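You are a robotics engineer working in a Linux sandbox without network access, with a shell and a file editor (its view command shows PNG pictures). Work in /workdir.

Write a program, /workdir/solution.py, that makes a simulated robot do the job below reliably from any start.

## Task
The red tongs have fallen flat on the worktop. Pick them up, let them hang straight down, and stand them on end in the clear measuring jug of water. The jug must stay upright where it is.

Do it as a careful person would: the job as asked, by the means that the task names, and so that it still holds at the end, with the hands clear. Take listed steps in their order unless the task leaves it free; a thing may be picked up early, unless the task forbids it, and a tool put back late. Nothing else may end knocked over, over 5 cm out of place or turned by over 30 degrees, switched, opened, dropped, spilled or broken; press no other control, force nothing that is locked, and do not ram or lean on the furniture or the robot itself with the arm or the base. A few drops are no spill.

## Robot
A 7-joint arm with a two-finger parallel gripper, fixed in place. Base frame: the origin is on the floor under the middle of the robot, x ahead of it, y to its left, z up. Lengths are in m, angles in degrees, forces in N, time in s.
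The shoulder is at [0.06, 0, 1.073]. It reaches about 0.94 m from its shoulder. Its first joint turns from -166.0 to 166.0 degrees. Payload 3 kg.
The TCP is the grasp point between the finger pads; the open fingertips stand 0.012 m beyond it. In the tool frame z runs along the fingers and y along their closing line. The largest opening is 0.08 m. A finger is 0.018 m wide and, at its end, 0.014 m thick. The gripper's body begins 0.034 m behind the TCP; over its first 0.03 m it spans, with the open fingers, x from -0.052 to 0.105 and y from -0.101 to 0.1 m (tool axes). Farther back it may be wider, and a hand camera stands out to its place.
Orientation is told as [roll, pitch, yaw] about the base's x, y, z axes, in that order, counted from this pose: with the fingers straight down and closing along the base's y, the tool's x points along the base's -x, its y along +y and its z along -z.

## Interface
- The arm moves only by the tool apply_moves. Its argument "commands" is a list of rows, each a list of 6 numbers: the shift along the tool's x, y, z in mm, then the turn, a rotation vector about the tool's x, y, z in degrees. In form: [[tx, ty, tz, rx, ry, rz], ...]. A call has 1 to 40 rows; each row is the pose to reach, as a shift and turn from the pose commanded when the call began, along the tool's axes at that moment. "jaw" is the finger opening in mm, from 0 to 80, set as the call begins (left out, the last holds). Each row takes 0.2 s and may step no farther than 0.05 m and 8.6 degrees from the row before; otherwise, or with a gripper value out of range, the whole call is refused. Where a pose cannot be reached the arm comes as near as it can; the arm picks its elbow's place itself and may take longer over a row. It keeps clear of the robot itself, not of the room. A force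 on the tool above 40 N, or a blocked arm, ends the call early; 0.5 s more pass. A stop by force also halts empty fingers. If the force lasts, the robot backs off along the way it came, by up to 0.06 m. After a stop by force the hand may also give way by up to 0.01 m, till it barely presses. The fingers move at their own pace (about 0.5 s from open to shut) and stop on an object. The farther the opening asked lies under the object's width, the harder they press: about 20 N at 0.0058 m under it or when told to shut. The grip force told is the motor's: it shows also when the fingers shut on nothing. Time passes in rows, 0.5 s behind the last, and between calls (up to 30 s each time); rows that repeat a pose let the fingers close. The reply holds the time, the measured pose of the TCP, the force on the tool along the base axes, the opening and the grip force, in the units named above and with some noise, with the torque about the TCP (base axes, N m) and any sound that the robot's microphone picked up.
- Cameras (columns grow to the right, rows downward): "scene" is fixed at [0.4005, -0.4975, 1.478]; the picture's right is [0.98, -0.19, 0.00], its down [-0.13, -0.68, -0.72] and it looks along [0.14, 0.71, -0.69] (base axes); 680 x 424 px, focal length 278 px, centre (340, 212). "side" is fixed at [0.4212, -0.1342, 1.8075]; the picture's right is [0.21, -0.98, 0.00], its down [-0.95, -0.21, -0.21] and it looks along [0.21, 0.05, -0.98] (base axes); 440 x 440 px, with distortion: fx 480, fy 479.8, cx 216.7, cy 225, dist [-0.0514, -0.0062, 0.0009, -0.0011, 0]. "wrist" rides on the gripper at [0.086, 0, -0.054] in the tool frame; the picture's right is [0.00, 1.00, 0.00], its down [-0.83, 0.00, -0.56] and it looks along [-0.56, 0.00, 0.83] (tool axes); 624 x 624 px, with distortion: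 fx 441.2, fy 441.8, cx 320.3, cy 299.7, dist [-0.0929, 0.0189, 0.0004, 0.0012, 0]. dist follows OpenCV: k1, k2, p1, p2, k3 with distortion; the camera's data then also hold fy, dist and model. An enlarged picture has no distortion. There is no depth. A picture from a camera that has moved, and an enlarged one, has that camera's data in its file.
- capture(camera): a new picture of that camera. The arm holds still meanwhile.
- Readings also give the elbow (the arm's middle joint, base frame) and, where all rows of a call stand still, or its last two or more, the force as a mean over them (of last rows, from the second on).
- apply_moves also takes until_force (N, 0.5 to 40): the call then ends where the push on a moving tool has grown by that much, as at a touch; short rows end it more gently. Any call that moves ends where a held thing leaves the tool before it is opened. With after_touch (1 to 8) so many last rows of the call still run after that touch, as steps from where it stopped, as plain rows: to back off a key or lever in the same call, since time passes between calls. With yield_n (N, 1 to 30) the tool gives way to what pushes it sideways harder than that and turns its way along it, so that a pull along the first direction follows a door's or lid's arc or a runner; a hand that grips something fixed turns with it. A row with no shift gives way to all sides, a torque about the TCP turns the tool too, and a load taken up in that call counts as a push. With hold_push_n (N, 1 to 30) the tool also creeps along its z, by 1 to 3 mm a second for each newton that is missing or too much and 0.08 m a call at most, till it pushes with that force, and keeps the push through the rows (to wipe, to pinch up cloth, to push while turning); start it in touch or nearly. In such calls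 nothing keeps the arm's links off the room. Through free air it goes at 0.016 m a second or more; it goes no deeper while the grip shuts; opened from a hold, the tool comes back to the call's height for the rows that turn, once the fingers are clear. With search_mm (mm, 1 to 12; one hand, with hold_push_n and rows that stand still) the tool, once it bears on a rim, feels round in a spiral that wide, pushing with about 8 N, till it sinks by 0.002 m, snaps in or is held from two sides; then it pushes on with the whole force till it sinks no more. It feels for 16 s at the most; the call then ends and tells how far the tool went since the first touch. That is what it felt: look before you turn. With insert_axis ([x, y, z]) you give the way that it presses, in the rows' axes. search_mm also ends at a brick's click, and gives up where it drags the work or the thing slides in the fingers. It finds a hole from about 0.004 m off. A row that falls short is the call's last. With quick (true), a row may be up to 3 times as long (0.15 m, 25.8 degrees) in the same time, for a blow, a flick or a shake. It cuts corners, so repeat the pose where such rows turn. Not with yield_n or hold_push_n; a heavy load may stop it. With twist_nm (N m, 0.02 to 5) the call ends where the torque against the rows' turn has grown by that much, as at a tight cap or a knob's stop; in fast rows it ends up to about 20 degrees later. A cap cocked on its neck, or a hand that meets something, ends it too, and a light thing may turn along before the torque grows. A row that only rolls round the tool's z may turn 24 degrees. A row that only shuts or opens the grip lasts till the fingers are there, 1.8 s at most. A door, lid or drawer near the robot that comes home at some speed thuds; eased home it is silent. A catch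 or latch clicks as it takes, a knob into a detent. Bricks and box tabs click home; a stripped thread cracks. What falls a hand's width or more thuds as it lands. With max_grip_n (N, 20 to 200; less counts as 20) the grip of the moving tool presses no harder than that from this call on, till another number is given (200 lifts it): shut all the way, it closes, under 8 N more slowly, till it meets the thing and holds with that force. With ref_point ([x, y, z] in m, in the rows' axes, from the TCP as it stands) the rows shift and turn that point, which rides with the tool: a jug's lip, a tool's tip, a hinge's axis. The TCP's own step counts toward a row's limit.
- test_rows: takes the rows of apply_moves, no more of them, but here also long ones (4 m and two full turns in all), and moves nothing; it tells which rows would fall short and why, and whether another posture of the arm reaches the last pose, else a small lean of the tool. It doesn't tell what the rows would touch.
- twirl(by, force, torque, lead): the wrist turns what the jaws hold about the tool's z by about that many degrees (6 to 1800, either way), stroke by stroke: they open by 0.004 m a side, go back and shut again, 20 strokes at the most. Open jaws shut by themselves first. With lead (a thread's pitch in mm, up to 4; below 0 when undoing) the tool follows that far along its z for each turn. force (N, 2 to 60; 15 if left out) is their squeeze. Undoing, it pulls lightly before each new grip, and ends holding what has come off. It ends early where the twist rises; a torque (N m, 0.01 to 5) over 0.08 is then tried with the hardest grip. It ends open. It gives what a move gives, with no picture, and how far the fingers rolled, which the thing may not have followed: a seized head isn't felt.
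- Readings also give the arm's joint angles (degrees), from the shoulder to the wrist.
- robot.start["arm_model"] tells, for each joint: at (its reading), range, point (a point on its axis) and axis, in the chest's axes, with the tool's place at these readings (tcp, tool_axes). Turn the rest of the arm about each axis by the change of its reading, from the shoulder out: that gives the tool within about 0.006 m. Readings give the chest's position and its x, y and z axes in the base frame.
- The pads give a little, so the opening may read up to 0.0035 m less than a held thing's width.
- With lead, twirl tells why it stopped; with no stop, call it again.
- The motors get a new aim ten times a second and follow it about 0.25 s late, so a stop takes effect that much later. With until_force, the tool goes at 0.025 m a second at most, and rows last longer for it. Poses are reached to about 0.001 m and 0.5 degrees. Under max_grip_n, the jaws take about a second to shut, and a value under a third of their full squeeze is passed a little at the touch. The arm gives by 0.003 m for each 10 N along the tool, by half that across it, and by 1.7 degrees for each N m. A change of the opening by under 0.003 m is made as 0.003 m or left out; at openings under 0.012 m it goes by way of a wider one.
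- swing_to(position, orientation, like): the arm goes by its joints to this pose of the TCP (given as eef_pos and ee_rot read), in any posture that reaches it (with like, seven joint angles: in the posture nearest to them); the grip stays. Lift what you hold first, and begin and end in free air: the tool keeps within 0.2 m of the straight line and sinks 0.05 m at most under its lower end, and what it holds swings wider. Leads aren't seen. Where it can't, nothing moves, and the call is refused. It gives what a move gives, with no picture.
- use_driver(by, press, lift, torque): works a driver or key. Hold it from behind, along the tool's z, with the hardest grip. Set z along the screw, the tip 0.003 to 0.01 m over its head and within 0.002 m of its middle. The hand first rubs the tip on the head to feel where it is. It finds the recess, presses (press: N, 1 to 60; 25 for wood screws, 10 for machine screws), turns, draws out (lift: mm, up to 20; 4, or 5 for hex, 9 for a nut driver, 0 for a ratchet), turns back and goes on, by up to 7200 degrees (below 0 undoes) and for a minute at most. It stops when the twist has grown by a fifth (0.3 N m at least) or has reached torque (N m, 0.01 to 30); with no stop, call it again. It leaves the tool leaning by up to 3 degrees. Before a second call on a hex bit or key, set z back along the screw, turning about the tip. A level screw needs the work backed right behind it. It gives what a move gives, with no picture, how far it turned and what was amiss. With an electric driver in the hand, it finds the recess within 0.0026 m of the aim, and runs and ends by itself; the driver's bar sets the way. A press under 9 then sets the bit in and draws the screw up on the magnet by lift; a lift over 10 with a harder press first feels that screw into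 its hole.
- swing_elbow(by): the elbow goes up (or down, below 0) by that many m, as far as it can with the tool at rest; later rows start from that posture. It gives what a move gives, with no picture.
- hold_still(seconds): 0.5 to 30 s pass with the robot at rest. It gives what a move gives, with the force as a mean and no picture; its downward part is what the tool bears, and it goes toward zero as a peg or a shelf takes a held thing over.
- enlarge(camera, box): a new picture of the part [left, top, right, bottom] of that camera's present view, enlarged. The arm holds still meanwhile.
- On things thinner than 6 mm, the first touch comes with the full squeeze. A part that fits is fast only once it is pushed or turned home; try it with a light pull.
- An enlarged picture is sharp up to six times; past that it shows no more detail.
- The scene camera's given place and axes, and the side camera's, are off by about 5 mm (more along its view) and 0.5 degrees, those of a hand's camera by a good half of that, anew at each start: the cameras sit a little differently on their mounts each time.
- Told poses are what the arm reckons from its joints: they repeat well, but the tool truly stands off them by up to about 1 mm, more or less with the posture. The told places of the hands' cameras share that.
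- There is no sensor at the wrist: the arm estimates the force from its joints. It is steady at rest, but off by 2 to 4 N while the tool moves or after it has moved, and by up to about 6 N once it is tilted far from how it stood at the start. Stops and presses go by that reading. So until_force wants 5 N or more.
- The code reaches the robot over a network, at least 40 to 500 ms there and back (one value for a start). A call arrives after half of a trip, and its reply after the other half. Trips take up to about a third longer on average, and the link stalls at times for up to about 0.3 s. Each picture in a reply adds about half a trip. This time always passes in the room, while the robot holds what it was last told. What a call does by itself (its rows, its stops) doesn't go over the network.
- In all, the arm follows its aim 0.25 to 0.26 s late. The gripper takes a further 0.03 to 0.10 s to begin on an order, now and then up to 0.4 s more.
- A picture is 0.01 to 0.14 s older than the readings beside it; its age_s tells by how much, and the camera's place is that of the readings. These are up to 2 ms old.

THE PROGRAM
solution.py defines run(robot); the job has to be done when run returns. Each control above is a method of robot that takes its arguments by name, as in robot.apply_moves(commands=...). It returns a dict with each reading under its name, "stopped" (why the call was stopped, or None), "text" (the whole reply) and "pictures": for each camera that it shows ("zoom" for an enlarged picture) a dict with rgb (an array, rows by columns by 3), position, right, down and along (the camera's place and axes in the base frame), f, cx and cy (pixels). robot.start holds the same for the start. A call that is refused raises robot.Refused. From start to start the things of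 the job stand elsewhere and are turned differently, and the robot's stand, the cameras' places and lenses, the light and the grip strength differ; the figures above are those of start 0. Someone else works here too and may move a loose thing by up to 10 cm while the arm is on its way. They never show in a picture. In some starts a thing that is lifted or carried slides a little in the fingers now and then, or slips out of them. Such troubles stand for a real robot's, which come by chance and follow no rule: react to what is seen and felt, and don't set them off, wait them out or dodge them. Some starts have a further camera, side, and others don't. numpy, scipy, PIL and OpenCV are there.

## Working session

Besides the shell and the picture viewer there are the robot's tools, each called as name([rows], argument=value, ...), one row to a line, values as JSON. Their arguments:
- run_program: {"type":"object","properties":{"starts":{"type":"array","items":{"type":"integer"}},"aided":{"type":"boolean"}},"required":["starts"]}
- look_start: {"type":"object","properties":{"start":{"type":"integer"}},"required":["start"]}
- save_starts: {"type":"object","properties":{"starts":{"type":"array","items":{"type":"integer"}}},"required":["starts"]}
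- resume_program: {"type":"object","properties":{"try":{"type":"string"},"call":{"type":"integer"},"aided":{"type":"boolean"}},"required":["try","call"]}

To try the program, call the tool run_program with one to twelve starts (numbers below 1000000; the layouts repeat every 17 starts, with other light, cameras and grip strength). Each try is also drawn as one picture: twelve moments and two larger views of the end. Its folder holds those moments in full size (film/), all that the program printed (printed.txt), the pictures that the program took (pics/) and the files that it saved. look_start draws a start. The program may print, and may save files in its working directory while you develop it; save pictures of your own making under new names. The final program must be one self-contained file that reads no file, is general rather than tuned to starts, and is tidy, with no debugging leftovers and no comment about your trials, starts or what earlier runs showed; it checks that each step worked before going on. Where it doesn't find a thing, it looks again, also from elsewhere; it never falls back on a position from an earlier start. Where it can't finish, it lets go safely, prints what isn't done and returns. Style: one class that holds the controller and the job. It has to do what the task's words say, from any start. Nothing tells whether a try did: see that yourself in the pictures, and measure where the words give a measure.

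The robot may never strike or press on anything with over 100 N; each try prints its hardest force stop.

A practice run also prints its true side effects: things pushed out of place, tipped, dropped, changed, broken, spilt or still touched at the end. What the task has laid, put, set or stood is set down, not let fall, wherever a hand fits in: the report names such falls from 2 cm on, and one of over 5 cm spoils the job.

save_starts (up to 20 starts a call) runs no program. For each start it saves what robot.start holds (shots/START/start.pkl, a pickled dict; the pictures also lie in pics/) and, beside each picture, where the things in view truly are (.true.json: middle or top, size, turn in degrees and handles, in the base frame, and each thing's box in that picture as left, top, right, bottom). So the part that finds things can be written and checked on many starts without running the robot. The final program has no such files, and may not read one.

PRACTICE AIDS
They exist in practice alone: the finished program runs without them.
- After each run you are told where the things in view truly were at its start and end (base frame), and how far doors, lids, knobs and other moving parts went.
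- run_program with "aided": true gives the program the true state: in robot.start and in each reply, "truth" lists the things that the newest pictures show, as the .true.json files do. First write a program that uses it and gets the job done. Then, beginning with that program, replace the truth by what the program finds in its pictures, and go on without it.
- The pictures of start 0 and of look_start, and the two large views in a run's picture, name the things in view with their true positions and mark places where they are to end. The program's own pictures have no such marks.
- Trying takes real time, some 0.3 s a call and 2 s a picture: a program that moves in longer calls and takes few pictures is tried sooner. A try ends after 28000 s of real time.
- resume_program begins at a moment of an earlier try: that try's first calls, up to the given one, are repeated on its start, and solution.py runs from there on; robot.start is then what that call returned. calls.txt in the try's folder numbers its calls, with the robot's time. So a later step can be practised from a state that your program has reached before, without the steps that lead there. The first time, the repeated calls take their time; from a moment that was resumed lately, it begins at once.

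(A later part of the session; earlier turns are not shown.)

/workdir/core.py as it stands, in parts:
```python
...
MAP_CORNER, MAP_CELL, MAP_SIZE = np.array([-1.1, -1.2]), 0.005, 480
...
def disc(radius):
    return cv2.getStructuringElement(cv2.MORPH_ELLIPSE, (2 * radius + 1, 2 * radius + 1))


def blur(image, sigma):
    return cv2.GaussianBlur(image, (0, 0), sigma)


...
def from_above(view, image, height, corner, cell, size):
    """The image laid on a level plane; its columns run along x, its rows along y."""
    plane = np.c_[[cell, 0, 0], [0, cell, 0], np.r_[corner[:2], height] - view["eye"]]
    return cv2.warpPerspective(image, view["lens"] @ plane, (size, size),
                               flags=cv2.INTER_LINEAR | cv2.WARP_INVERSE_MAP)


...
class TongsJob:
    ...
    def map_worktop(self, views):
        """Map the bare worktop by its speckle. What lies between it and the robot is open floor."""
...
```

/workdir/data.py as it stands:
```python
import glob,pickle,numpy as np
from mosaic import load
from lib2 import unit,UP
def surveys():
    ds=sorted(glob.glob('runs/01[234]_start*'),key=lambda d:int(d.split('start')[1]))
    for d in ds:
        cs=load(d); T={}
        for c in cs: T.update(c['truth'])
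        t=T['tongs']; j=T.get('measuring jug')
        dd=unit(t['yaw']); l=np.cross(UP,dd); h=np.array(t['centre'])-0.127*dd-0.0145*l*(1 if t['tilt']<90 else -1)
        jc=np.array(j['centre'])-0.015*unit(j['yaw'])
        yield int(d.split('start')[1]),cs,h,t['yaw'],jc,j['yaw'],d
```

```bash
        while self.posture(position, axes)[0] > MAX_SPAN + 0.004 and level_distance(position, self.shoulder) > 0.4:
            position = position + inward
        return position, axes

    def vertical(self, position, axes, start, end):
        """Poses over position from one height to another, kept in reach."""
        heights = np.linspace(start, end, int(abs(end - start) / 0.035) + 2)
        return [self.drawn_in(np.r_[position[:2], z], axes) for z in heights]

    def rise(self, height):
        if self.position[2] < height - 0.005:
            self.follow(self.vertical(self.position, self.axes, self.position[2], height)[1:])

    def travel(self, position, axes):
        """Take the empty hand to a pose high over the worktop."""
        self.rise(position[2])
        position, axes = self.drawn_in(position, axes)
        joints = self.reading["joint angles"]
        roll = float(self.posture(position, axes)[1])
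        if abs(roll - joints[6]) < 25 and abs(joints[2]) < 15 and level_distance(position, self.position) < 0.3:
            return self.go(position, axes)
        orientation = Rotation.from_matrix(axes @ FINGERS_DOWN).as_euler("xyz", degrees=True)
        try:
            self.reading = self.robot.swing_to(position=position.tolist(), orientation=orientation.tolist(),
                                               like=[float(self.azimuth(position)), 10, 0, 90, 0, 60, roll])
        except self.robot.Refused:
            return self.go(position, axes)
        self.sync()
        return self.go(position, axes)

    def back_off(self):
        """Open the fingers and draw them straight back."""
        self.grip = None
        self.set_jaw(WORK_JAW)
        self.go(*self.drawn_in(self.position - 0.07 * self.axes[:, 2], self.axes), step=0.02)

    # ------------------------------------------------------------------ seeing

    def look(self):
        """A picture from the wrist camera, free of distortion, with its colour maps."""
        self.rest(1)
        picture = self.robot.capture(camera="wrist")["pictures"]["wrist"]
        height, width = picture["rgb"].shape[:2]
        lens = np.array([[picture["f"], 0, picture["cx"]],
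                         [0, picture.get("fy", picture["f"]), picture["cy"]], [0, 0, 1]])
        wider = lens @ np.diag([0.95, 0.95, 1])
        x, y = cv2.initUndistortRectifyMap(lens, np.array(picture.get("dist", np.zeros(5)), float),
                                           None, wider, (width, height), cv2.CV_32FC1)
        rgb = cv2.remap(np.ascontiguousarray(picture["rgb"]), x, y, cv2.INTER_CUBIC, borderMode=cv2.BORDER_REPLICATE)
        position, axes = np.array(self.reading["eef_pos"]), turn("xyz", self.reading["ee_rot"]) @ FINGERS_DOWN
        view = {"eye": picture["position"] + axes @ self.eye_error, "tool": (position, axes),
                "lens": wider @ np.array([picture["right"], picture["down"], picture["along"]]),
                "log": np.log(blur(np.float32(rgb), 0.6) + 12)}
        seen = np.float32((x > 0) & (x < width - 1) & (y > 0) & (y < height - 1))
        inner = self.reading["opening"] / 2
        finger = [(-0.0035, 0.015, 0.013), (-0.0035, 0.019, -0.007), (0.004, 0.035, -0.035)]
        for side in (1, -1):
            for piece in (finger[:2], finger[1:]):
                corners = np.array([(x, side * (inner + y), z) for *ys, z in piece for y in ys for x in (-0.011, 0.011)])
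                outline = np.int32(np.clip(project(view, place(corners, position, axes)), -3000, 3000))
                cv2.fillConvexPoly(seen, cv2.convexHull(outline), 0)
        r, g, b = np.moveaxis(view["log"], -1, 0)
        red = r - g - 0.5 * abs(g - b)
        red = np.clip((red - np.median(red) - 0.08) / 0.7, 0, 1) * seen
        strips = blur(cv2.dilate(cv2.morphologyEx(red, cv2.MORPH_TOPHAT, np.ones((41, 41))), disc(3)), 2)
        grey = (r + g + b) / 3
        view.update(seen=seen, red=red, strips=np.where(seen > 0, strips, 0.3), grey=grey, teal=blur(g - r, 1),
                    grain=(blur(grey, 1) - blur(grey, 3)) * seen)
        view["speckle"] = cv2.medianBlur(np.uint8(np.minimum(2000 * abs(view["grain"]), 255)), 17) / np.float32(2000)
        return view

    def look_down(self, azimuth, radius):
        """Look straight down on the worktop from well above it."""
        position = self.shoulder + np.clip(radius - 0.08, 0.45, 0.76) * heading(azimuth) + 0.215 * UP
        self.travel(position, hand(azimuth + 180, 34))
        return self.look()

    def look_around(self, point):
        """Two views of a place, from either side."""
        sides = (9, -9) if self.azimuth(self.position) > self.azimuth(point) else (-9, 9)
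        return [self.look_down(self.azimuth(point) + side, level_distance(point, self.shoulder)) for side in sides]

    def calibrate(self, views):
        """Correct the camera's place by where the open fingertips show in its pictures."""
        view, (position, axes) = views[-1], views[-1]["tool"]
        grey = np.median([v["grey"] for v in views], 0)
        sides = (np.roll(FINGERTIP, -1, 0) - FINGERTIP) / 6
        starts = np.concatenate([FINGERTIP + i * sides for i in range(6)])
        ends = starts + np.tile(sides, (6, 1))
        mirror = np.array([1, -1, 1])
        starts, ends = (place(p, position, axes) for p in (np.r_[starts, ends * mirror], np.r_[ends, starts * mirror]))
        along = project(view, ends) - project(view, starts)
        lengths = np.linalg.norm(along, axis=1)
        inward = along[:, ::-1] * (1, -1) / lengths[:, None]

        def contrast(errors, image, reach):
            uv = project(view, (starts + ends) / 2 - (errors @ axes.T)[..., None, :])
            steps = sample(image, uv - reach * inward, 1) - sample(image, uv + reach * inward, 1)
            return np.clip(steps, -0.6, 0.6) @ lengths / lengths.sum()

        errors = np.mgrid[-12:13, -12:13, -12:13].reshape(3, -1).T / 1000
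        scores = contrast(errors, blur(grey, 2), 3)
        if scores.max() < 0.4:
            return
        rough, sharp = errors[scores.argmax()], blur(grey, 1.2)
        error = minimize(lambda e: -contrast(e, sharp, 0.5), rough, method="Nelder-Mead",
                         options={"initial_simplex": rough + 0.0005 * np.eye(4, 3), "xatol": 2e-5}).x
        self.eye_error = self.eye_error + error
        for v in views:
            v["eye"] = v["eye"] + v["tool"][1] @ error

    def measure_height(self, views):
        """The worktop's height: the plane on which the grain of neighbouring views agrees."""
        pairs = sorted(zip(views, views[1:]), key=lambda pair: -min(v["speckle"].mean() for v in pair))[:3]

        def agreement(height):
            total = 0
            for a, b in pairs:
                corner = (a["eye"] + b["eye"]) / 2 - 0.2
                total += np.vdot(*(from_above(v, v["grain"], height, corner, 0.002, 200) for v in (a, b)))
            return total

        rough = max(self.shoulder[2] + np.arange(-0.4, 0.0, 0.002), key=agreement)
        self.top = max(rough + np.arange(-0.003, 0.003, 0.0004), key=agreement)

    def map_worktop(self, views):
        """Map the bare worktop by its speckle. What lies between it and the robot is open floor."""
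        def plan(view, name):
            return from_above(view, view[name], self.top, MAP_CORNER, MAP_CELL, MAP_SIZE)

        def signed_distance(mask):
            inside, outside = (cv2.distanceTransform(np.uint8(m), cv2.DIST_L2, 5) for m in (mask, ~mask))
            return MAP_CELL * (inside - outside)

        speckle = sum(plan(v, "speckle") * plan(v, "seen") for v in views) / (sum(plan(v, "seen") for v in views) + 0.01)
        bare = cv2.morphologyEx(np.uint8(speckle > 0.45 * np.median(speckle[speckle > 0.015])), cv2.MORPH_OPEN, disc(6))
        _, labels = cv2.connectedComponents(bare)
        bare = labels == np.bincount(labels[labels > 0]).argmax()
        cells = MAP_CORNER + MAP_CELL * np.dstack(np.meshgrid(np.arange(MAP_SIZE), np.arange(MAP_SIZE)))
        radius = level_distance(cells, self.shoulder[:2])
        sector = np.int32(bearing(cells - self.shoulder[:2]) + 180)
        front = np.full(361, np.inf)
        np.minimum.at(front, sector[bare], radius[bare])
        self.room = signed_distance(bare)
        self.gap = signed_distance(bare | (radius < front[sector] + 0.04))

    def spot_jug(self, view, near, reach):
        """The jug's place near a point, by the teal disc of its water, and a score from 0 to 1."""
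        cell = 0.002
        size, corner, level = int(2 * (reach + 0.06) / cell), near[:2] - reach - 0.06, self.top + WATER_LEVEL
        teal = blur(from_above(view, view["teal"], level, corner, cell, size), 0.75)
        clear = cv2.erode(from_above(view, view["seen"] * (view["red"] < 0.15), level, corner, cell, size), disc(2))
        dx, dy = (cv2.Sobel(teal, -1, *order) / (8 * cell) for order in ((1, 0), (0, 1)))
        scale = clear / (np.hypot(dx, dy) + 4)
        y, x = np.mgrid[-30:31, -30:31]
        distance = np.hypot(x, y) + 1e-6
        ring = np.clip(1 - abs(distance - WATER_RADIUS / cell), 0, 1)
        ring /= ring.sum()
        across, down, shown = (cv2.filter2D(image, -1, kernel, borderType=cv2.BORDER_CONSTANT) for image, kernel in
                               ((dx * scale, ring * x / distance), (dy * scale, ring * y / distance), (clear, ring)))
        score = -(across + down) / np.maximum(shown, 0.75)
        row, column = np.unravel_index(score.argmax(), score.shape)
        return np.r_[corner + cell * np.array([column, row]), self.top], score.max()

    def spot_tongs(self, views):
        """The tongs in these views, lying flat, on edge, upright or in the jug; None if not there."""
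        yaws = np.arange(0.0, 360, 3)
        anchor = np.array([0.09, arm_offset(0.09, OPEN), 0])
        rays = []
        for view in views:
            rows, columns = np.nonzero((view["strips"][::4, ::4] > 0.6) & (view["red"][::4, ::4] > 0.5))
            pixels = np.c_[4 * columns, 4 * rows, np.ones(len(rows))][::len(rows) // 500 + 1]
            rays.append((view["eye"], pixels @ np.linalg.inv(view["lens"]).T))
        guesses = []
        for roll, pitch, height in ((0, 0, HALF_THICK), (90, -OPEN, 0.009), (0, 90, LENGTH)):
            axes = turn("xyz", (roll, pitch, yaws))
            anchors = axes @ anchor
            level = self.top + height + anchors[0, 2]
            points = np.concatenate([eye + ray * (level - eye[2]) / ray[:, 2:] for eye, ray in rays])
            guesses.append((points[:, None] - anchors, axes))
        if self.jug is not None:
            roll, pitch, yaw = np.mgrid[0:180:20, 62:86:4, 0:360:10].reshape(3, -1)
            axes = turn("xyz", (roll, pitch, yaw))
            tips = self.jug + np.mgrid[-2:3, -2:3, 0:1].reshape(3, -1).T * 0.01 + JUG_FLOOR * UP
            guesses.append((tips[:, None] - LENGTH * axes[:, :, 0], axes))
        freedom = (0.02, 0.02, 0.02, 20, 10, 10, 0) if len(views) > 1 else (0.02, 0.02, 0, 0, 0, 10, 0)
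        best, best_match = None, 0.7
        for hinges, axes in guesses:
            if len(hinges):
                scores = probe_tongs(views, hinges, axes, OPEN)
                i, j = np.unravel_index(scores.argmax(), scores.shape)
                if scores[i, j] > 0.5:
                    *pose, match = fit_tongs(views, hinges[i, j], axes[j], OPEN, freedom)
                    if match > best_match:
                        best, best_match = tuple(pose), match
        return best

    def survey(self, radius=0.7, everywhere=False):
        """Look over the worktop as far as it goes, and map it. True if tongs and jug were seen."""
        self.set_jaw(80)
        views = {}
        for azimuths, leading in ((range(22, -67, -22), np.s_[:, -200:]), (range(44, 133, 22), np.s_[:, :200])):
            for azimuth in azimuths:
                view = views[azimuth] = self.look_down(azimuth, radius)
                if not everywhere and (view["speckle"][leading] > 0.02).mean() < 0.2:
                    break
        views = [views[azimuth] for azimuth in sorted(views)]
        if max((v["speckle"] > 0.02).mean() for v in views) < 0.1:
            return False
        self.calibrate(views)
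        self.measure_height(views)
        self.map_worktop(views)
        self.jug = self.tongs = None
        sightings = sorted((self.spot_jug(v, v["eye"], 0.35) for v in views), key=lambda found: -found[1])
        for point, score in sightings[:3]:
            if score < 0.65:
                above = self.look_down(self.azimuth(point), level_distance(point, self.shoulder) + 0.03)
                point, score = self.spot_jug(above, point, 0.12)
            if score > 0.52:
                self.jug = point
                break
        sightings = [(pose, v) for v in views if (pose := self.spot_tongs([v]))]
        sightings.sort(key=lambda found: level_distance(self.middle(found[0]), found[1]["eye"]))
        for pose, _ in sightings:
            if self.find_tongs(self.middle(pose)):
                break
        return self.jug is not None and self.tongs is not None

    def find_tongs(self, near):
        """Look for the tongs, and for the jug if it shows, around a point."""
        views = self.look_around(near)
        if self.jug is not None:
            point, score = max((self.spot_jug(v, self.jug, 0.13) for v in views), key=lambda found: found[1])
            if score > 0.55:
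                self.jug = point
        self.tongs = self.spot_tongs(views)
        return self.tongs is not None

    def tongs_stayed(self, tolerance):
        """Look again from close by and refine the pose. False if the tongs are not where they were."""
        hinge, axes = self.tongs
        freedom = (0.02, 0.02, 0, 0, 0, 10, 0) if abs(axes[2, 2]) > 0.7 else (0.005, 0.005, 0.005, 3, 2, 2, 0)
        *pose, match = fit_tongs([self.look()], hinge, axes, OPEN, freedom)
        if match < 0.7:
            return False
        self.tongs = tuple(pose)
        return np.linalg.norm(pose[0] - hinge) < tolerance and angle_between(pose[1], axes) < 4

    def measure_grip(self):
        """See how the tongs hang in the fingers. False if they are not there."""
        view = self.look()
        if not self.holds():
            return False
        position, tool = view["tool"]
        swing, along, off = np.mgrid[10:111:1.5, 0:0.05:0.004, -0.008:0.009:0.004].reshape(3, -1)
        axes = tool @ FINGERS_DOWN @ turn("y", (swing,))
        hinges = position - along[:, None] * axes[:, :, 0] - off[:, None] * axes[:, :, 2]
        i = (probe_tongs([view], hinges, axes, SHUT) - 2 * abs(along - 0.012) - 2 * abs(off)).argmax()
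        hinge, axes, match = fit_tongs([view], hinges[i], axes[i], SHUT, (0.01, 0.002, 0.005, 3, 5, 2, 3))
        if match < 0.6:
            return False
        self.grip = tool.T @ (hinge - position), tool.T @ axes
        return True

    # ---------------------------------------------------------------- planning

    @staticmethod
    def middle(pose):
        return pose[0] + 0.12 * pose[1][:, 0]

    @staticmethod
    def on_map(grid, points):
        return sample(grid, (points[..., :2] - MAP_CORNER) / MAP_CELL, outside=-1.0)

    def crowding(self, points, margin=0.0):
        """How far the worst of a body's points (..., n, 3) reaches into the jug's or other things' room."""
        height = points[..., 2] - self.top
        jug = (JUG_RADIUS + 0.01 + margin - level_distance(points, self.jug)) * (height < JUG_RIM + 0.015)
        others = (margin - self.on_map(self.gap, points)) * (height < CLUTTER_HEIGHT)
        return np.maximum(0, np.maximum(3 * jug, others).max(-1))

    def hand_trouble(self, position, axes, margin=0.0):
        return 3 * self.strain(position, axes, margin) + self.crowding(place(HAND_POINTS, position, axes), margin)

    def swing_point(self, hinge, yaw, angle):
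        """Where the pinch is when the tongs are raised by angle on their tips."""
        lever, angle = LENGTH - PINCH_AT - 0.013, np.radians(angle)
        along = PINCH_AT + lever * (1 - np.cos(angle))
        return hinge * (1, 1, 0) + along * heading(yaw) + (self.top + PINCH_HEIGHT + lever * np.sin(angle)) * UP

    def swing_trouble(self, hinge, yaw, margin=0.0):
        """Zero for places where flat tongs can be pinched and raised on their tips."""
        axes = hand(yaw)
        trouble = 3 * self.strain(self.swing_point(hinge, yaw, 0) + 0.05 * UP, axes, margin)
        for angle in (0, 15, 30, SWING + 5):
            trouble = np.maximum(trouble, self.hand_trouble(self.swing_point(hinge, yaw, angle), axes, margin))
        points = place(TONGS_POINTS, hinge, turn("z", (yaw,)))
        overhang = np.maximum(0, 0.025 + 2 * margin - self.on_map(self.room, points[..., 1:, :]).min(-1))
        return trouble + overhang + self.crowding(points, margin)

    def plan_shift(self):
        """A grasp, and the nearest good place to lay the tongs: (along, tool axes, their new pose)."""
        hinge, axes = self.tongs
        yaw = bearing(axes[:, 0])
        dx, dy, spin = np.mgrid[-0.24:0.25:0.02, -0.24:0.25:0.02, -180:181:10].reshape(3, -1)
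        middles = self.middle(self.tongs) * (1, 1, 0) + np.c_[dx, dy, 0 * dx + self.top + HALF_THICK]
        hinges = middles - 0.12 * heading(yaw + spin)
        room = np.minimum(self.on_map(self.room, middles), self.on_map(self.room, hinges + 0.22 * heading(yaw + spin)))
        cost = (20 * self.swing_trouble(hinges, yaw + spin, 0.012) + 0.5 * np.hypot(dx, dy) + 0.0005 * abs(spin)
                - 1.5 * np.minimum(room, 0.12))
        best = np.argsort(cost)[:2500]
        hinges, spin, cost = hinges[best], spin[best], cost[best]
        outward = heading(self.azimuth(self.middle(self.tongs)))
        plans = []
        for along in (0.05, 0.08, 0.11):
            for flip in (0, 180):
                for lean in (0, 12, 24):
                    tool = Rotation.from_rotvec(lean * np.cross(outward, UP), degrees=True).as_matrix()
                    tool = tool @ self.face_up(axes) @ hand(flip)
                    start = self.grasp_point(along, tool)
                    ends = hinges + along * heading(yaw + spin) + (start - hinge - along * axes[:, 0])
                    roll = self.posture(start, tool)[1] - spin + wrap(self.azimuth(ends) - self.azimuth(start))
                    total = (cost + 20 * self.hand_trouble(start, tool, 0.005) + 0.003 * lean + abs(along - 0.08)
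                             + 0.1 * np.maximum(0, abs(roll - ROLL_MIDDLE) - ROLL_TRAVEL))
                    for t, lift in ((0, 0.04), (0.2, 0.03), (0.4, 0.03), (0.6, 0.03), (0.8, 0.03), (1, 0.04), (1, 0)):
                        position, spun = start + t * (ends - start) + lift * UP, turn("z", (t * spin,))
                        points = place(TONGS_POINTS - (along, 0, 0), position, spun @ axes)
                        total = total + 5 * (self.hand_trouble(position, spun @ tool) + self.crowding(points))
                    i = total.argmin()
                    plans.append((total[i], along, tool, hinges[i], spin[i]))
        return min(plans, key=lambda plan: plan[0])[1:]

    @staticmethod
    def face_up(axes):
        """The tongs look the same from both faces: their axes with z upward."""
        return axes if axes[2, 2] >= 0 else axes * (1, -1, -1)

    def grasp_point(self, along, tool):
        """The TCP for a firm grasp of lying tongs, high enough for the lower fingertip."""
        hinge, axes = self.tongs
        point = hinge + along * axes[:, 0]
        lowest = self.top + 0.003 + abs(tool[2]) @ (0.009, WORK_JAW / 2000 + 0.005, 0.012)
        return np.r_[point[:2], max(point[2], lowest)]

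    def hanging(self, tips, lean=0.0):
        """The hand's pose that has the held tongs hang to a point, leaning toward the robot by lean."""
        axes = turn("yz", (90 + lean, self.azimuth(tips) + 180))
        tool = axes @ self.grip[1].T
        return tips - LENGTH * axes[:, 0] - tool @ self.grip[0], tool

    def hanging_in_reach(self, tips, least=0.0):
        """The same with the least lean that the reach allows; in the jug, clear of its rim."""
        depth = max(0.0, self.top + JUG_RIM - tips[2]) if level_distance(tips, self.jug) < RIM_RADIUS else 0.0
        for lean in np.arange(least, 40):
            outward = max(0.0, depth * np.tan(np.radians(lean)) - (RIM_RADIUS - 0.024))
            outward -= 0.008 * least / FINAL_LEAN
            pose = self.hanging(tips + outward * heading(self.azimuth(tips)), lean)
            if self.posture(*pose)[0] < MAX_SPAN + 0.004:
                break
        return pose

    def held(self):
        """Hinge and axes of the held tongs."""
        return self.position + self.axes @ self.grip[0], self.axes @ self.grip[1]

    def tips(self):
        hinge, axes = self.held()
        return hinge + LENGTH * axes[:, 0]

    def in_jug(self):
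        hinge, axes = self.tongs
        tips = hinge + LENGTH * axes[:, 0]
        return level_distance(tips, self.jug) < 0.045 and tips[2] < self.top + 0.03 and axes[2, 0] < -0.8

    # ------------------------------------------------------------------- steps

    def reach_down(self, grasp):
        """Bring the open fingers around lying tongs, looking again on the way; grasp() gives the pose."""
        position, axes = grasp()
        self.set_jaw(WORK_JAW)
        self.travel(np.r_[position[:2], self.top + 0.32], axes)
        for height, tolerance in ((0.16, 0.012), (0.055, 0.006), (0.0, 0.003)):
            position, axes = grasp()
            path = self.vertical(position, axes, self.position[2], position[2] + height)
            guard = {"until_force": 9} if height < 0.1 else {}
            if not (self.follow(path, **guard) and self.tongs_stayed(tolerance)):
                return False
        return self.go(*grasp())

    def shift_tongs(self):
        """Lay the tongs where there is room and reach to raise them."""
        along, tool, new_hinge, spin = self.plan_shift()
        first = self.tongs[1]
        new_axes = turn("z", (bearing(first[:, 0]) + spin,))

        def grasp():
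            axes = turn("z", (bearing(self.tongs[1][:, 0]) - bearing(first[:, 0]),)) @ tool
            return self.grasp_point(along, axes), axes

        if self.reach_down(grasp):
            self.set_jaw(0)
            self.rest()
            hinge, axes = self.tongs[0], self.face_up(self.tongs[1])
            start, start_axes = self.position, self.axes
            end_axes = new_axes @ axes.T @ start_axes
            end = new_hinge + new_axes @ axes.T @ (start - hinge) + 0.002 * UP
            path = [self.drawn_in(start + t * (end - start) + 0.03 * UP, turn("z", (t * spin,)) @ start_axes)
                    for t in np.linspace(0, 1, 6)] + [(end + 0.015 * UP, end_axes)]
            if self.holds() and self.follow(path, step=0.02) and self.holds():
                self.go(end, end_axes, step=0.006, until_force=8)
                self.tongs = new_hinge, new_axes
            elif self.holds():
                self.go(np.r_[self.position[:2], end[2]], step=0.006, until_force=8)
        self.back_off()

    def raise_tongs(self):
        """Pinch the tongs by the hinge, raise them on their tips so that they swing down, and grip."""
        def grasp():
            yaw = bearing(self.tongs[1][:, 0])
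            return self.swing_point(self.tongs[0], yaw, 0), hand(yaw)

        if not self.reach_down(grasp):
            return False
        self.set_jaw(PINCH_JAW)
        hinge, yaw = self.tongs[0], bearing(self.tongs[1][:, 0])
        arc = [(self.swing_point(hinge, yaw, angle), self.axes) for angle in np.arange(4, SWING + 1, 4)]
        if not (self.holds() and self.follow(arc) and self.holds()):
            return False
        self.set_jaw(0)
        self.rest()
        return self.holds()

    def turn_hand(self):
        """Turn the hand, with the tips just over the worktop, until its camera faces away from the robot."""
        self.go(*self.drawn_in(self.position + max(0.0, self.top + 0.025 - self.tips()[2]) * UP, self.axes), step=0.01)
        if self.posture(self.position, self.axes)[1] < -140:
            return self.holds()
        pivot = (self.position + self.tips()) / 2
        shifts = np.mgrid[-0.2:0.21:0.02, -0.2:0.21:0.02, 0:1].reshape(3, -1).T
        roll = self.posture(self.position, self.axes)[1]
        spin = roll + 165 + wrap(self.azimuth(pivot + shifts) - self.azimuth(self.position))
        stations = np.array([(x, 0, 0) for x in (0.14, 0.2, LENGTH)])
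        cost, paths = 0.5 * np.linalg.norm(shifts, axis=1), []
        for t in np.linspace(0, 1, 13)[1:]:
            spun = turn("z", (t * spin,))
            position = pivot + min(1, 3 * t) * shifts + spun @ (self.position - pivot)
            axes = spun @ self.axes
            points = place(place(stations, *self.grip), position, axes)
            room = self.on_map(self.room, points).min(-1)
            cost = cost + 10 * self.strain(position, axes) + 3 * self.crowding(points, 0.02) - 0.15 * np.minimum(room, 0.1)
            paths.append((position, axes))
        best = cost.argmin()
        return self.follow([(position[best], axes[best]) for position, axes in paths], step=0.025) and self.holds()

    def hang_straight(self):
        """Tilt the hand about the tips until the tongs are seen to hang straight down."""
        for _ in range(3):
            if not (self.go(*self.hanging_in_reach(self.tips()), step=0.02) and self.measure_grip()):
                return False
            if angle_between(self.hanging_in_reach(self.tips())[1], self.axes) < 3:
                return True
        return False

    def carry_to(self, point):
        """Lift the tips over the rim's height and take them across to a point."""
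        start, end = self.tips(), np.r_[point[:2], self.top + JUG_RIM + 0.03]
        lifted = np.r_[start[:2], end[2]]
        tips = np.r_[np.linspace(start, lifted, int(abs(end[2] - start[2]) / 0.02) + 2)[1:],
                     np.linspace(lifted, end, int(level_distance(start, end) / 0.025) + 2)[1:]]
        return self.follow([self.hanging_in_reach(p) for p in tips], step=0.03) and self.holds()

    def jug_stayed(self):
        """Look at the jug under the tips and note its place. False if it is not where it was."""
        point, score = self.spot_jug(self.look(), self.jug, 0.16)
        if score < 0.48:
            return None
        before, self.jug = self.jug, point
        return level_distance(point, before) < 0.005

    def lower_into_jug(self):
        """Lower the tips to the jug's floor, and lean the tongs to just short of the rim."""
        floor, rim = self.top + JUG_FLOOR, self.top + JUG_RIM

        def pose(height):
            lean = np.interp(height, (floor + 0.008, floor + 0.06), (FINAL_LEAN, 0))
            return self.hanging_in_reach(np.r_[self.jug[:2], height], lean)

        if not (self.follow([pose(rim + 0.025), pose(rim - 0.025)], step=0.01, until_force=8)
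                and self.measure_grip() and self.jug_stayed()):
            return False
        if not self.follow([pose(z) for z in np.linspace(rim - 0.03, floor + 0.008, 12)], until_force=8):
            return False
        if not self.follow([pose(floor - 0.005)], step=0.002, until_force=5):
            self.go(self.position + 0.001 * UP)
        return self.holds() and self.measure_grip() and self.tips()[2] < floor + 0.012

    def stand_in_jug(self):
        """Take the gripped tongs into the jug. True when they rest on its floor, ready to be let go."""
        hung = False
        for _ in range(8):
            if not (self.measure_grip() or self.measure_grip()):
                return False
            hung = hung or (self.turn_hand() and self.measure_grip() and self.hang_straight())
            if not (hung and self.carry_to(self.jug)):
                continue
            stayed = self.jug_stayed()
            if stayed is None:
                if self.carry_to(self.jug - 0.09 * heading(self.azimuth(self.jug))):
                    self.jug_stayed()
            elif stayed and self.measure_grip() and self.lower_into_jug():
                return True
        return False

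    def let_go(self):
        """Let the tongs open and settle before the fingers leave them."""
        self.set_jaw(1000 * self.reading["opening"] + 5)
        self.set_jaw(30)
        self.back_off()

    def run(self):
        if not (self.survey() or self.survey(0.8, everywhere=True)):
            print("Not done: I can't find the tongs and the jug.")
            return
        for _ in range(14):
            hinge, axes = self.tongs
            near = self.middle(self.tongs)
            if self.in_jug():
                print("The tongs stand in the jug.")
                return
            if abs(axes[2, 2]) < 0.8:
                print("odd pose")
                return
            if abs(axes[2, 2]) < 0.995 or self.swing_trouble(hinge, bearing(axes[:, 0])) > 0.002:
                self.shift_tongs()
                near = self.middle(self.tongs)
            elif self.raise_tongs() and self.stand_in_jug():
                self.let_go()
                near = self.jug
            else:
                near = self.position
                self.back_off()
            if not (self.find_tongs(near) or self.survey() or self.survey(0.8, everywhere=True)):
                print("Not done: I have lost sight of the tongs or the jug.")
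                return
        print("Not done: the tongs don't stand in the jug.")


def run(robot):
    TongsJob(robot).run()
E
cat > fake.py <<'E'
import numpy as np, pickle
import core
from core import *
from scipy.spatial.transform import Rotation
class Fake:
    def __init__(s,n): s.start=pickle.load(open(f'shots/{n%17}/start.pkl','rb'))
    def capture(s,camera): return {'pictures':{'wrist':s.pic}}
def mkview(job,c):
    job.robot.pic=c['pic']; job.reading=dict(job.reading,eef_pos=c['p'],ee_rot=Rotation.from_matrix(c['R']@FINGERS_DOWN).as_euler('xyz',degrees=True),opening=c['opening'])
    job.rest=lambda *a,**k:True
    return core.TongsJob.look(job)
E
cat > t6.py <<'E'
from data import *
from fake import *
import time
ims=[]
for n,cs,h,yaw,jc,jy,d in surveys():
    job=TongsJob(Fake(n)); t0=time.time()
    vs=[mkview(job,c) for c in cs][::-1]
    job.calibrate(vs); job.measure_height(vs); job.map_worktop(vs); t1=time.time()
    job.jug,sc=max((job.spot_jug(v,v['eye'],0.35) for v in vs),key=lambda f:f[1])
    T=[(job.spot_tongs([v]),v) for v in vs]; t2=time.time()
    T=[(t,v) for t,v in T if t]; job.tongs=min(T,key=lambda f:level_distance(job.middle(f[0]),f[1]['eye']))[0]
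    hinge,axes=job.tongs; tr=job.swing_trouble(hinge,bearing(axes[:,0]))
    im=np.dstack([(job.room>0)*120+(job.gap>0)*60]*3).astype(np.uint8); im=cv2.resize(im,None,fx=2,fy=2,interpolation=0)
    px=lambda p:tuple(np.int32((p[:2]-MAP_CORNER)/MAP_CELL*2))
    def draw(h,A,col):
        for s in (1,-1): cv2.line(im,px(h),px(h+A@[.26,.035*s,0]),col,1)
    draw(hinge,axes,(0,0,255)); cv2.circle(im,px(job.jug),23,(255,100,0),2); cv2.circle(im,px(job.shoulder),300,(0,100,100),1)
    msg=''
    if tr>0.002:
        along,tool,nh,spin=job.plan_shift(); draw(nh,turn('z',(bearing(axes[:,0])+spin,)),(0,160,0))
        g=job.grasp_point(along,tool)
        for q in place(HAND_POINTS,g,tool): cv2.circle(im,px(q),1,(255,0,255),-1)
        msg=f'along {along} lean {np.degrees(np.arccos(-tool[2,2])):.0f} spin {spin} gtr {job.hand_trouble(g,tool):.3f} left {job.swing_trouble(nh,bearing(axes[:,0])+spin,0.012):.3f}'
    print(n,round(job.top,4),np.round((job.jug-jc)[:2]*1000),round(sc,2),[int(np.linalg.norm(t[0]-h)*1000) for t,v in T],f'tr {tr:.3f}',msg,np.round([t1-t0,t2-t1,time.time()-t2],1),''.join(f"{(v['speckle'][:,-200:]>0.02).mean()*10:.0f}{(v['speckle'][:,:200]>0.02).mean()*10:.0f} " for v in vs))
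    ims.append(im[300:860,480:900][::-1])
ims.append(ims[0]*0)
cv2.imwrite('v/b.png',cv2.resize(np.vstack([np.hstack(ims[i:i+6]) for i in (0,6,12)]),None,fx=.75,fy=.75,interpolation=cv2.INTER_AREA))
E
python3 t6.py
```

```text
0 0.8975 [0. 0.] 0.73 [3, 3, 3] tr 0.000  [1.1 1.4 0. ] 16 26 37 76 65 
1 0.9 [-1.  0.] 0.79 [4, 3, 3] tr 0.137 along 0.08 lean 0 spin 30.0 gtr 0.000 left 0.000 [1.  1.6 0.7] 67 57 77 74 71 
2 0.8993 [-0.  1.] 0.77 [1, 1, 1] tr 0.000  [1.1 1.8 0. ] 25 57 67 65 61 
3 0.8983 [-1. -0.] 0.74 [2, 2, 3] tr 0.141 along 0.08 lean 0 spin 20.0 gtr 0.000 left 0.000 [1.1 1.5 0.8] 15 57 66 65 61 
4 0.898 [2. 2.] 0.66 [3, 2, 2] tr 0.015 along 0.08 lean 0 spin 70.0 gtr 0.000 left 0.000 [1.1 1.5 0.9] 25 47 66 65 61 
5 0.8984 [-1.  2.] 0.73 [2, 2, 2] tr 0.135 along 0.08 lean 0 spin 30.0 gtr 0.000 left 0.000 [1.2 1.9 0.8] 57 57 76 74 71 
6 0.897 [ 2. -1.] 0.75 [3, 3, 5] tr 0.020 along 0.08 lean nan spin 70.0 gtr 0.000 left 0.000 [1.2 1.3 0.8] 15 15 37 66 64 
7 0.8979 [ 1. -2.] 0.79 [2, 2, 2] tr 0.051 along 0.08 lean 0 spin 20.0 gtr 0.000 left 0.000 [1.1 1.7 0.8] 15 37 66 65 61 
8 0.898 [3. 1.] 0.66 [2, 2, 2] tr 0.112 along 0.08 lean 0 spin -90.0 gtr 0.000 left 0.000 [1.1 1.6 0.8] 25 47 66 75 71 
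9 0.8985 [ 2. -1.] 0.75 [8, 5, 2] tr 0.113 along 0.08 lean 12 spin 0.0 gtr 0.000 left 0.000 [1.1 1.4 0.8] 15 47 66 65 71 
10 0.8986 [ 1. -2.] 0.81 [2] tr 0.080 along 0.08 lean nan spin 60.0 gtr 0.000 left 0.000 [1.3 1.7 0.7] 26 67 77 77 75 
11 0.9004 [-0. -0.] 0.77 [3, 3, 2] tr 0.000  [1.  1.8 0. ] 25 57 77 66 72 
12 0.8988 [-1. -1.] 0.61 [1, 1, 2] tr 0.020 along 0.08 lean 0 spin -30.0 gtr 0.000 left 0.000 [1.2 1.4 0.8] 15 15 47 66 65 
13 0.8987 [2. 3.] 0.77 [1, 1, 2] tr 0.000  [1.  1.6 0. ] 15 57 66 65 61 
14 0.9 [ 3. -2.] 0.53 [3, 0, 2] tr 0.070 along 0.08 lean 0 spin 0.0 gtr 0.000 left 0.000 [1.  1.4 0.8] 15 46 66 65 61 
15 0.8992 [-0.  0.] 0.77 [4, 3, 3] tr 0.039 along 0.08 lean 0 spin 20.0 gtr 0.000 left 0.000 [1.  1.5 0.8] 36 47 76 66 72 
16 0.9005 [-3.  0.] 0.72 [1, 1, 2] tr 0.125 along 0.08 lean 0 spin 30.0 gtr 0.000 left 0.000 [1.3 1.7 0.8] 57 76 66 62 50 /workdir/t6.py:23: RuntimeWarning: invalid value encountered in arccos
  msg=f'along {along} lean {np.degrees(np.arccos(-tool[2,2])):.0f} spin {spin} gtr {job.hand_trouble(g,tool):.3f} left {job.swing_trouble(nh,bearing(axes[:,0])+spin,0.012):.3f}'
```

View /workdir/v/b.png

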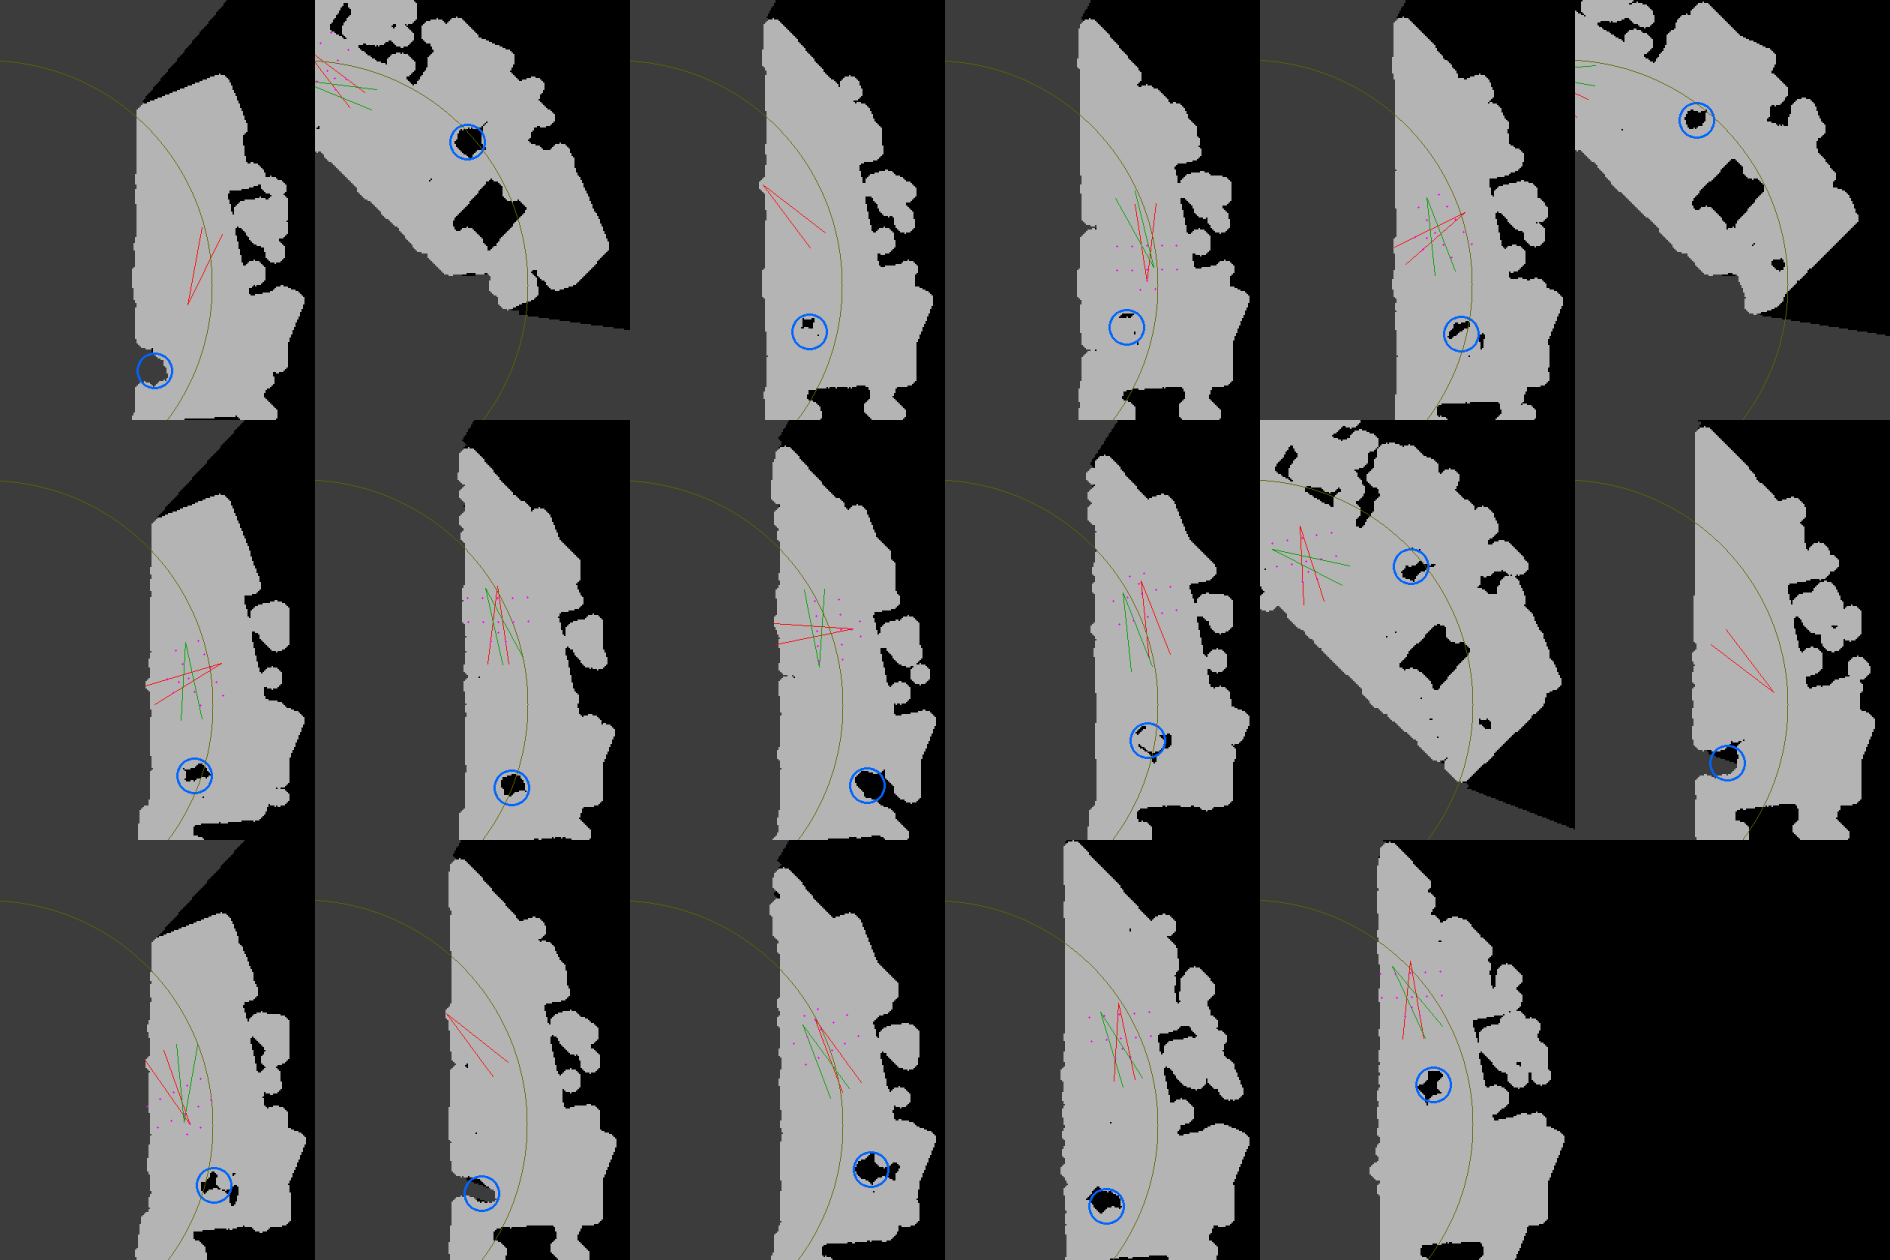

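```bash
cd /workdir && python3 - <<'E'
s=open('core.py').read()
a=s.index('    def map_worktop'); b=s.index('        cells = MAP_CORNER')
s=s[:a]+'''    def map_worktop(self, views):
        """Map the bare worktop, where neighbouring views show the same grain. Before it is open floor."""
        def plan(view, name):
            return from_above(view, view[name], self.top, MAP_CORNER, MAP_CELL / 2, 2 * MAP_SIZE)

        def smooth(image):
            return blur(image, 3.5)[::2, ::2]

        def signed_distance(mask):
            inside, outside = (cv2.distanceTransform(np.uint8(m), cv2.DIST_L2, 5) for m in (mask, ~mask))
            return MAP_CELL * (inside - outside)

        seen = [plan(v, "seen") for v in views]
        grain = [np.clip(plan(v, "grain"), -0.06, 0.06) for v in views]
        speckled = smooth(sum((plan(v, "speckle") - 0.02) * s for v, s in zip(views, seen))) > 0
        agree = smooth(sum((a * b - 0.15 * (a * a + b * b)) * s * t
                           for a, b, s, t in zip(grain, grain[1:], seen, seen[1:]))) >= 0
        bare = np.uint8(speckled & agree)
        for operation, radius in ((cv2.MORPH_OPEN, 3), (cv2.MORPH_CLOSE, 7), (cv2.MORPH_OPEN, 9)):
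            bare = cv2.morphologyEx(bare, operation, disc(radius))
        _, labels = cv2.connectedComponents(bare)
        bare = labels == np.bincount(labels[labels > 0], minlength=2)[1:].argmax() + 1
'''+s[b:]
open('core.py','w').write(s)
E
sed -i 's/-tool\[2,2\]/min(1,-tool[2,2])/; s/im\[300:860,480:900\]/im[300:860,440:900]/' t6.py; sed -i "s/,np.round(\[t1-t0.*$/)/" t6.py; python3 t6.py | cut -d']' -f3-
```

```text
 tr 0.000 
 tr 0.137 along 0.08 lean 0 spin 40.0 gtr 0.000 left 0.000
 tr 0.000 
 tr 0.141 along 0.08 lean 0 spin 20.0 gtr 0.000 left 0.000
 tr 0.020 along 0.08 lean 0 spin 70.0 gtr 0.000 left 0.000
 tr 0.135 along 0.08 lean 0 spin 30.0 gtr 0.000 left 0.000
 tr 0.040 along 0.08 lean 0 spin 70.0 gtr 0.000 left 0.000
 tr 0.051 along 0.08 lean 0 spin 20.0 gtr 0.000 left 0.000
 tr 0.120 along 0.08 lean 0 spin -90.0 gtr 0.000 left 0.000
 tr 0.328 along 0.05 lean 24 spin 10.0 gtr 0.087 left 0.019
 tr 0.080 along 0.08 lean 0 spin 60.0 gtr 0.000 left 0.000
 tr 0.000 
 tr 0.015 along 0.08 lean 0 spin -30.0 gtr 0.000 left 0.000
 tr 0.000 
 tr 0.156 along 0.11 lean 24 spin -10.0 gtr 0.000 left 0.000
 tr 0.039 along 0.08 lean 0 spin 20.0 gtr 0.000 left 0.000
 tr 0.125 along 0.08 lean 0 spin 30.0 gtr 0.000 left 0.000
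```

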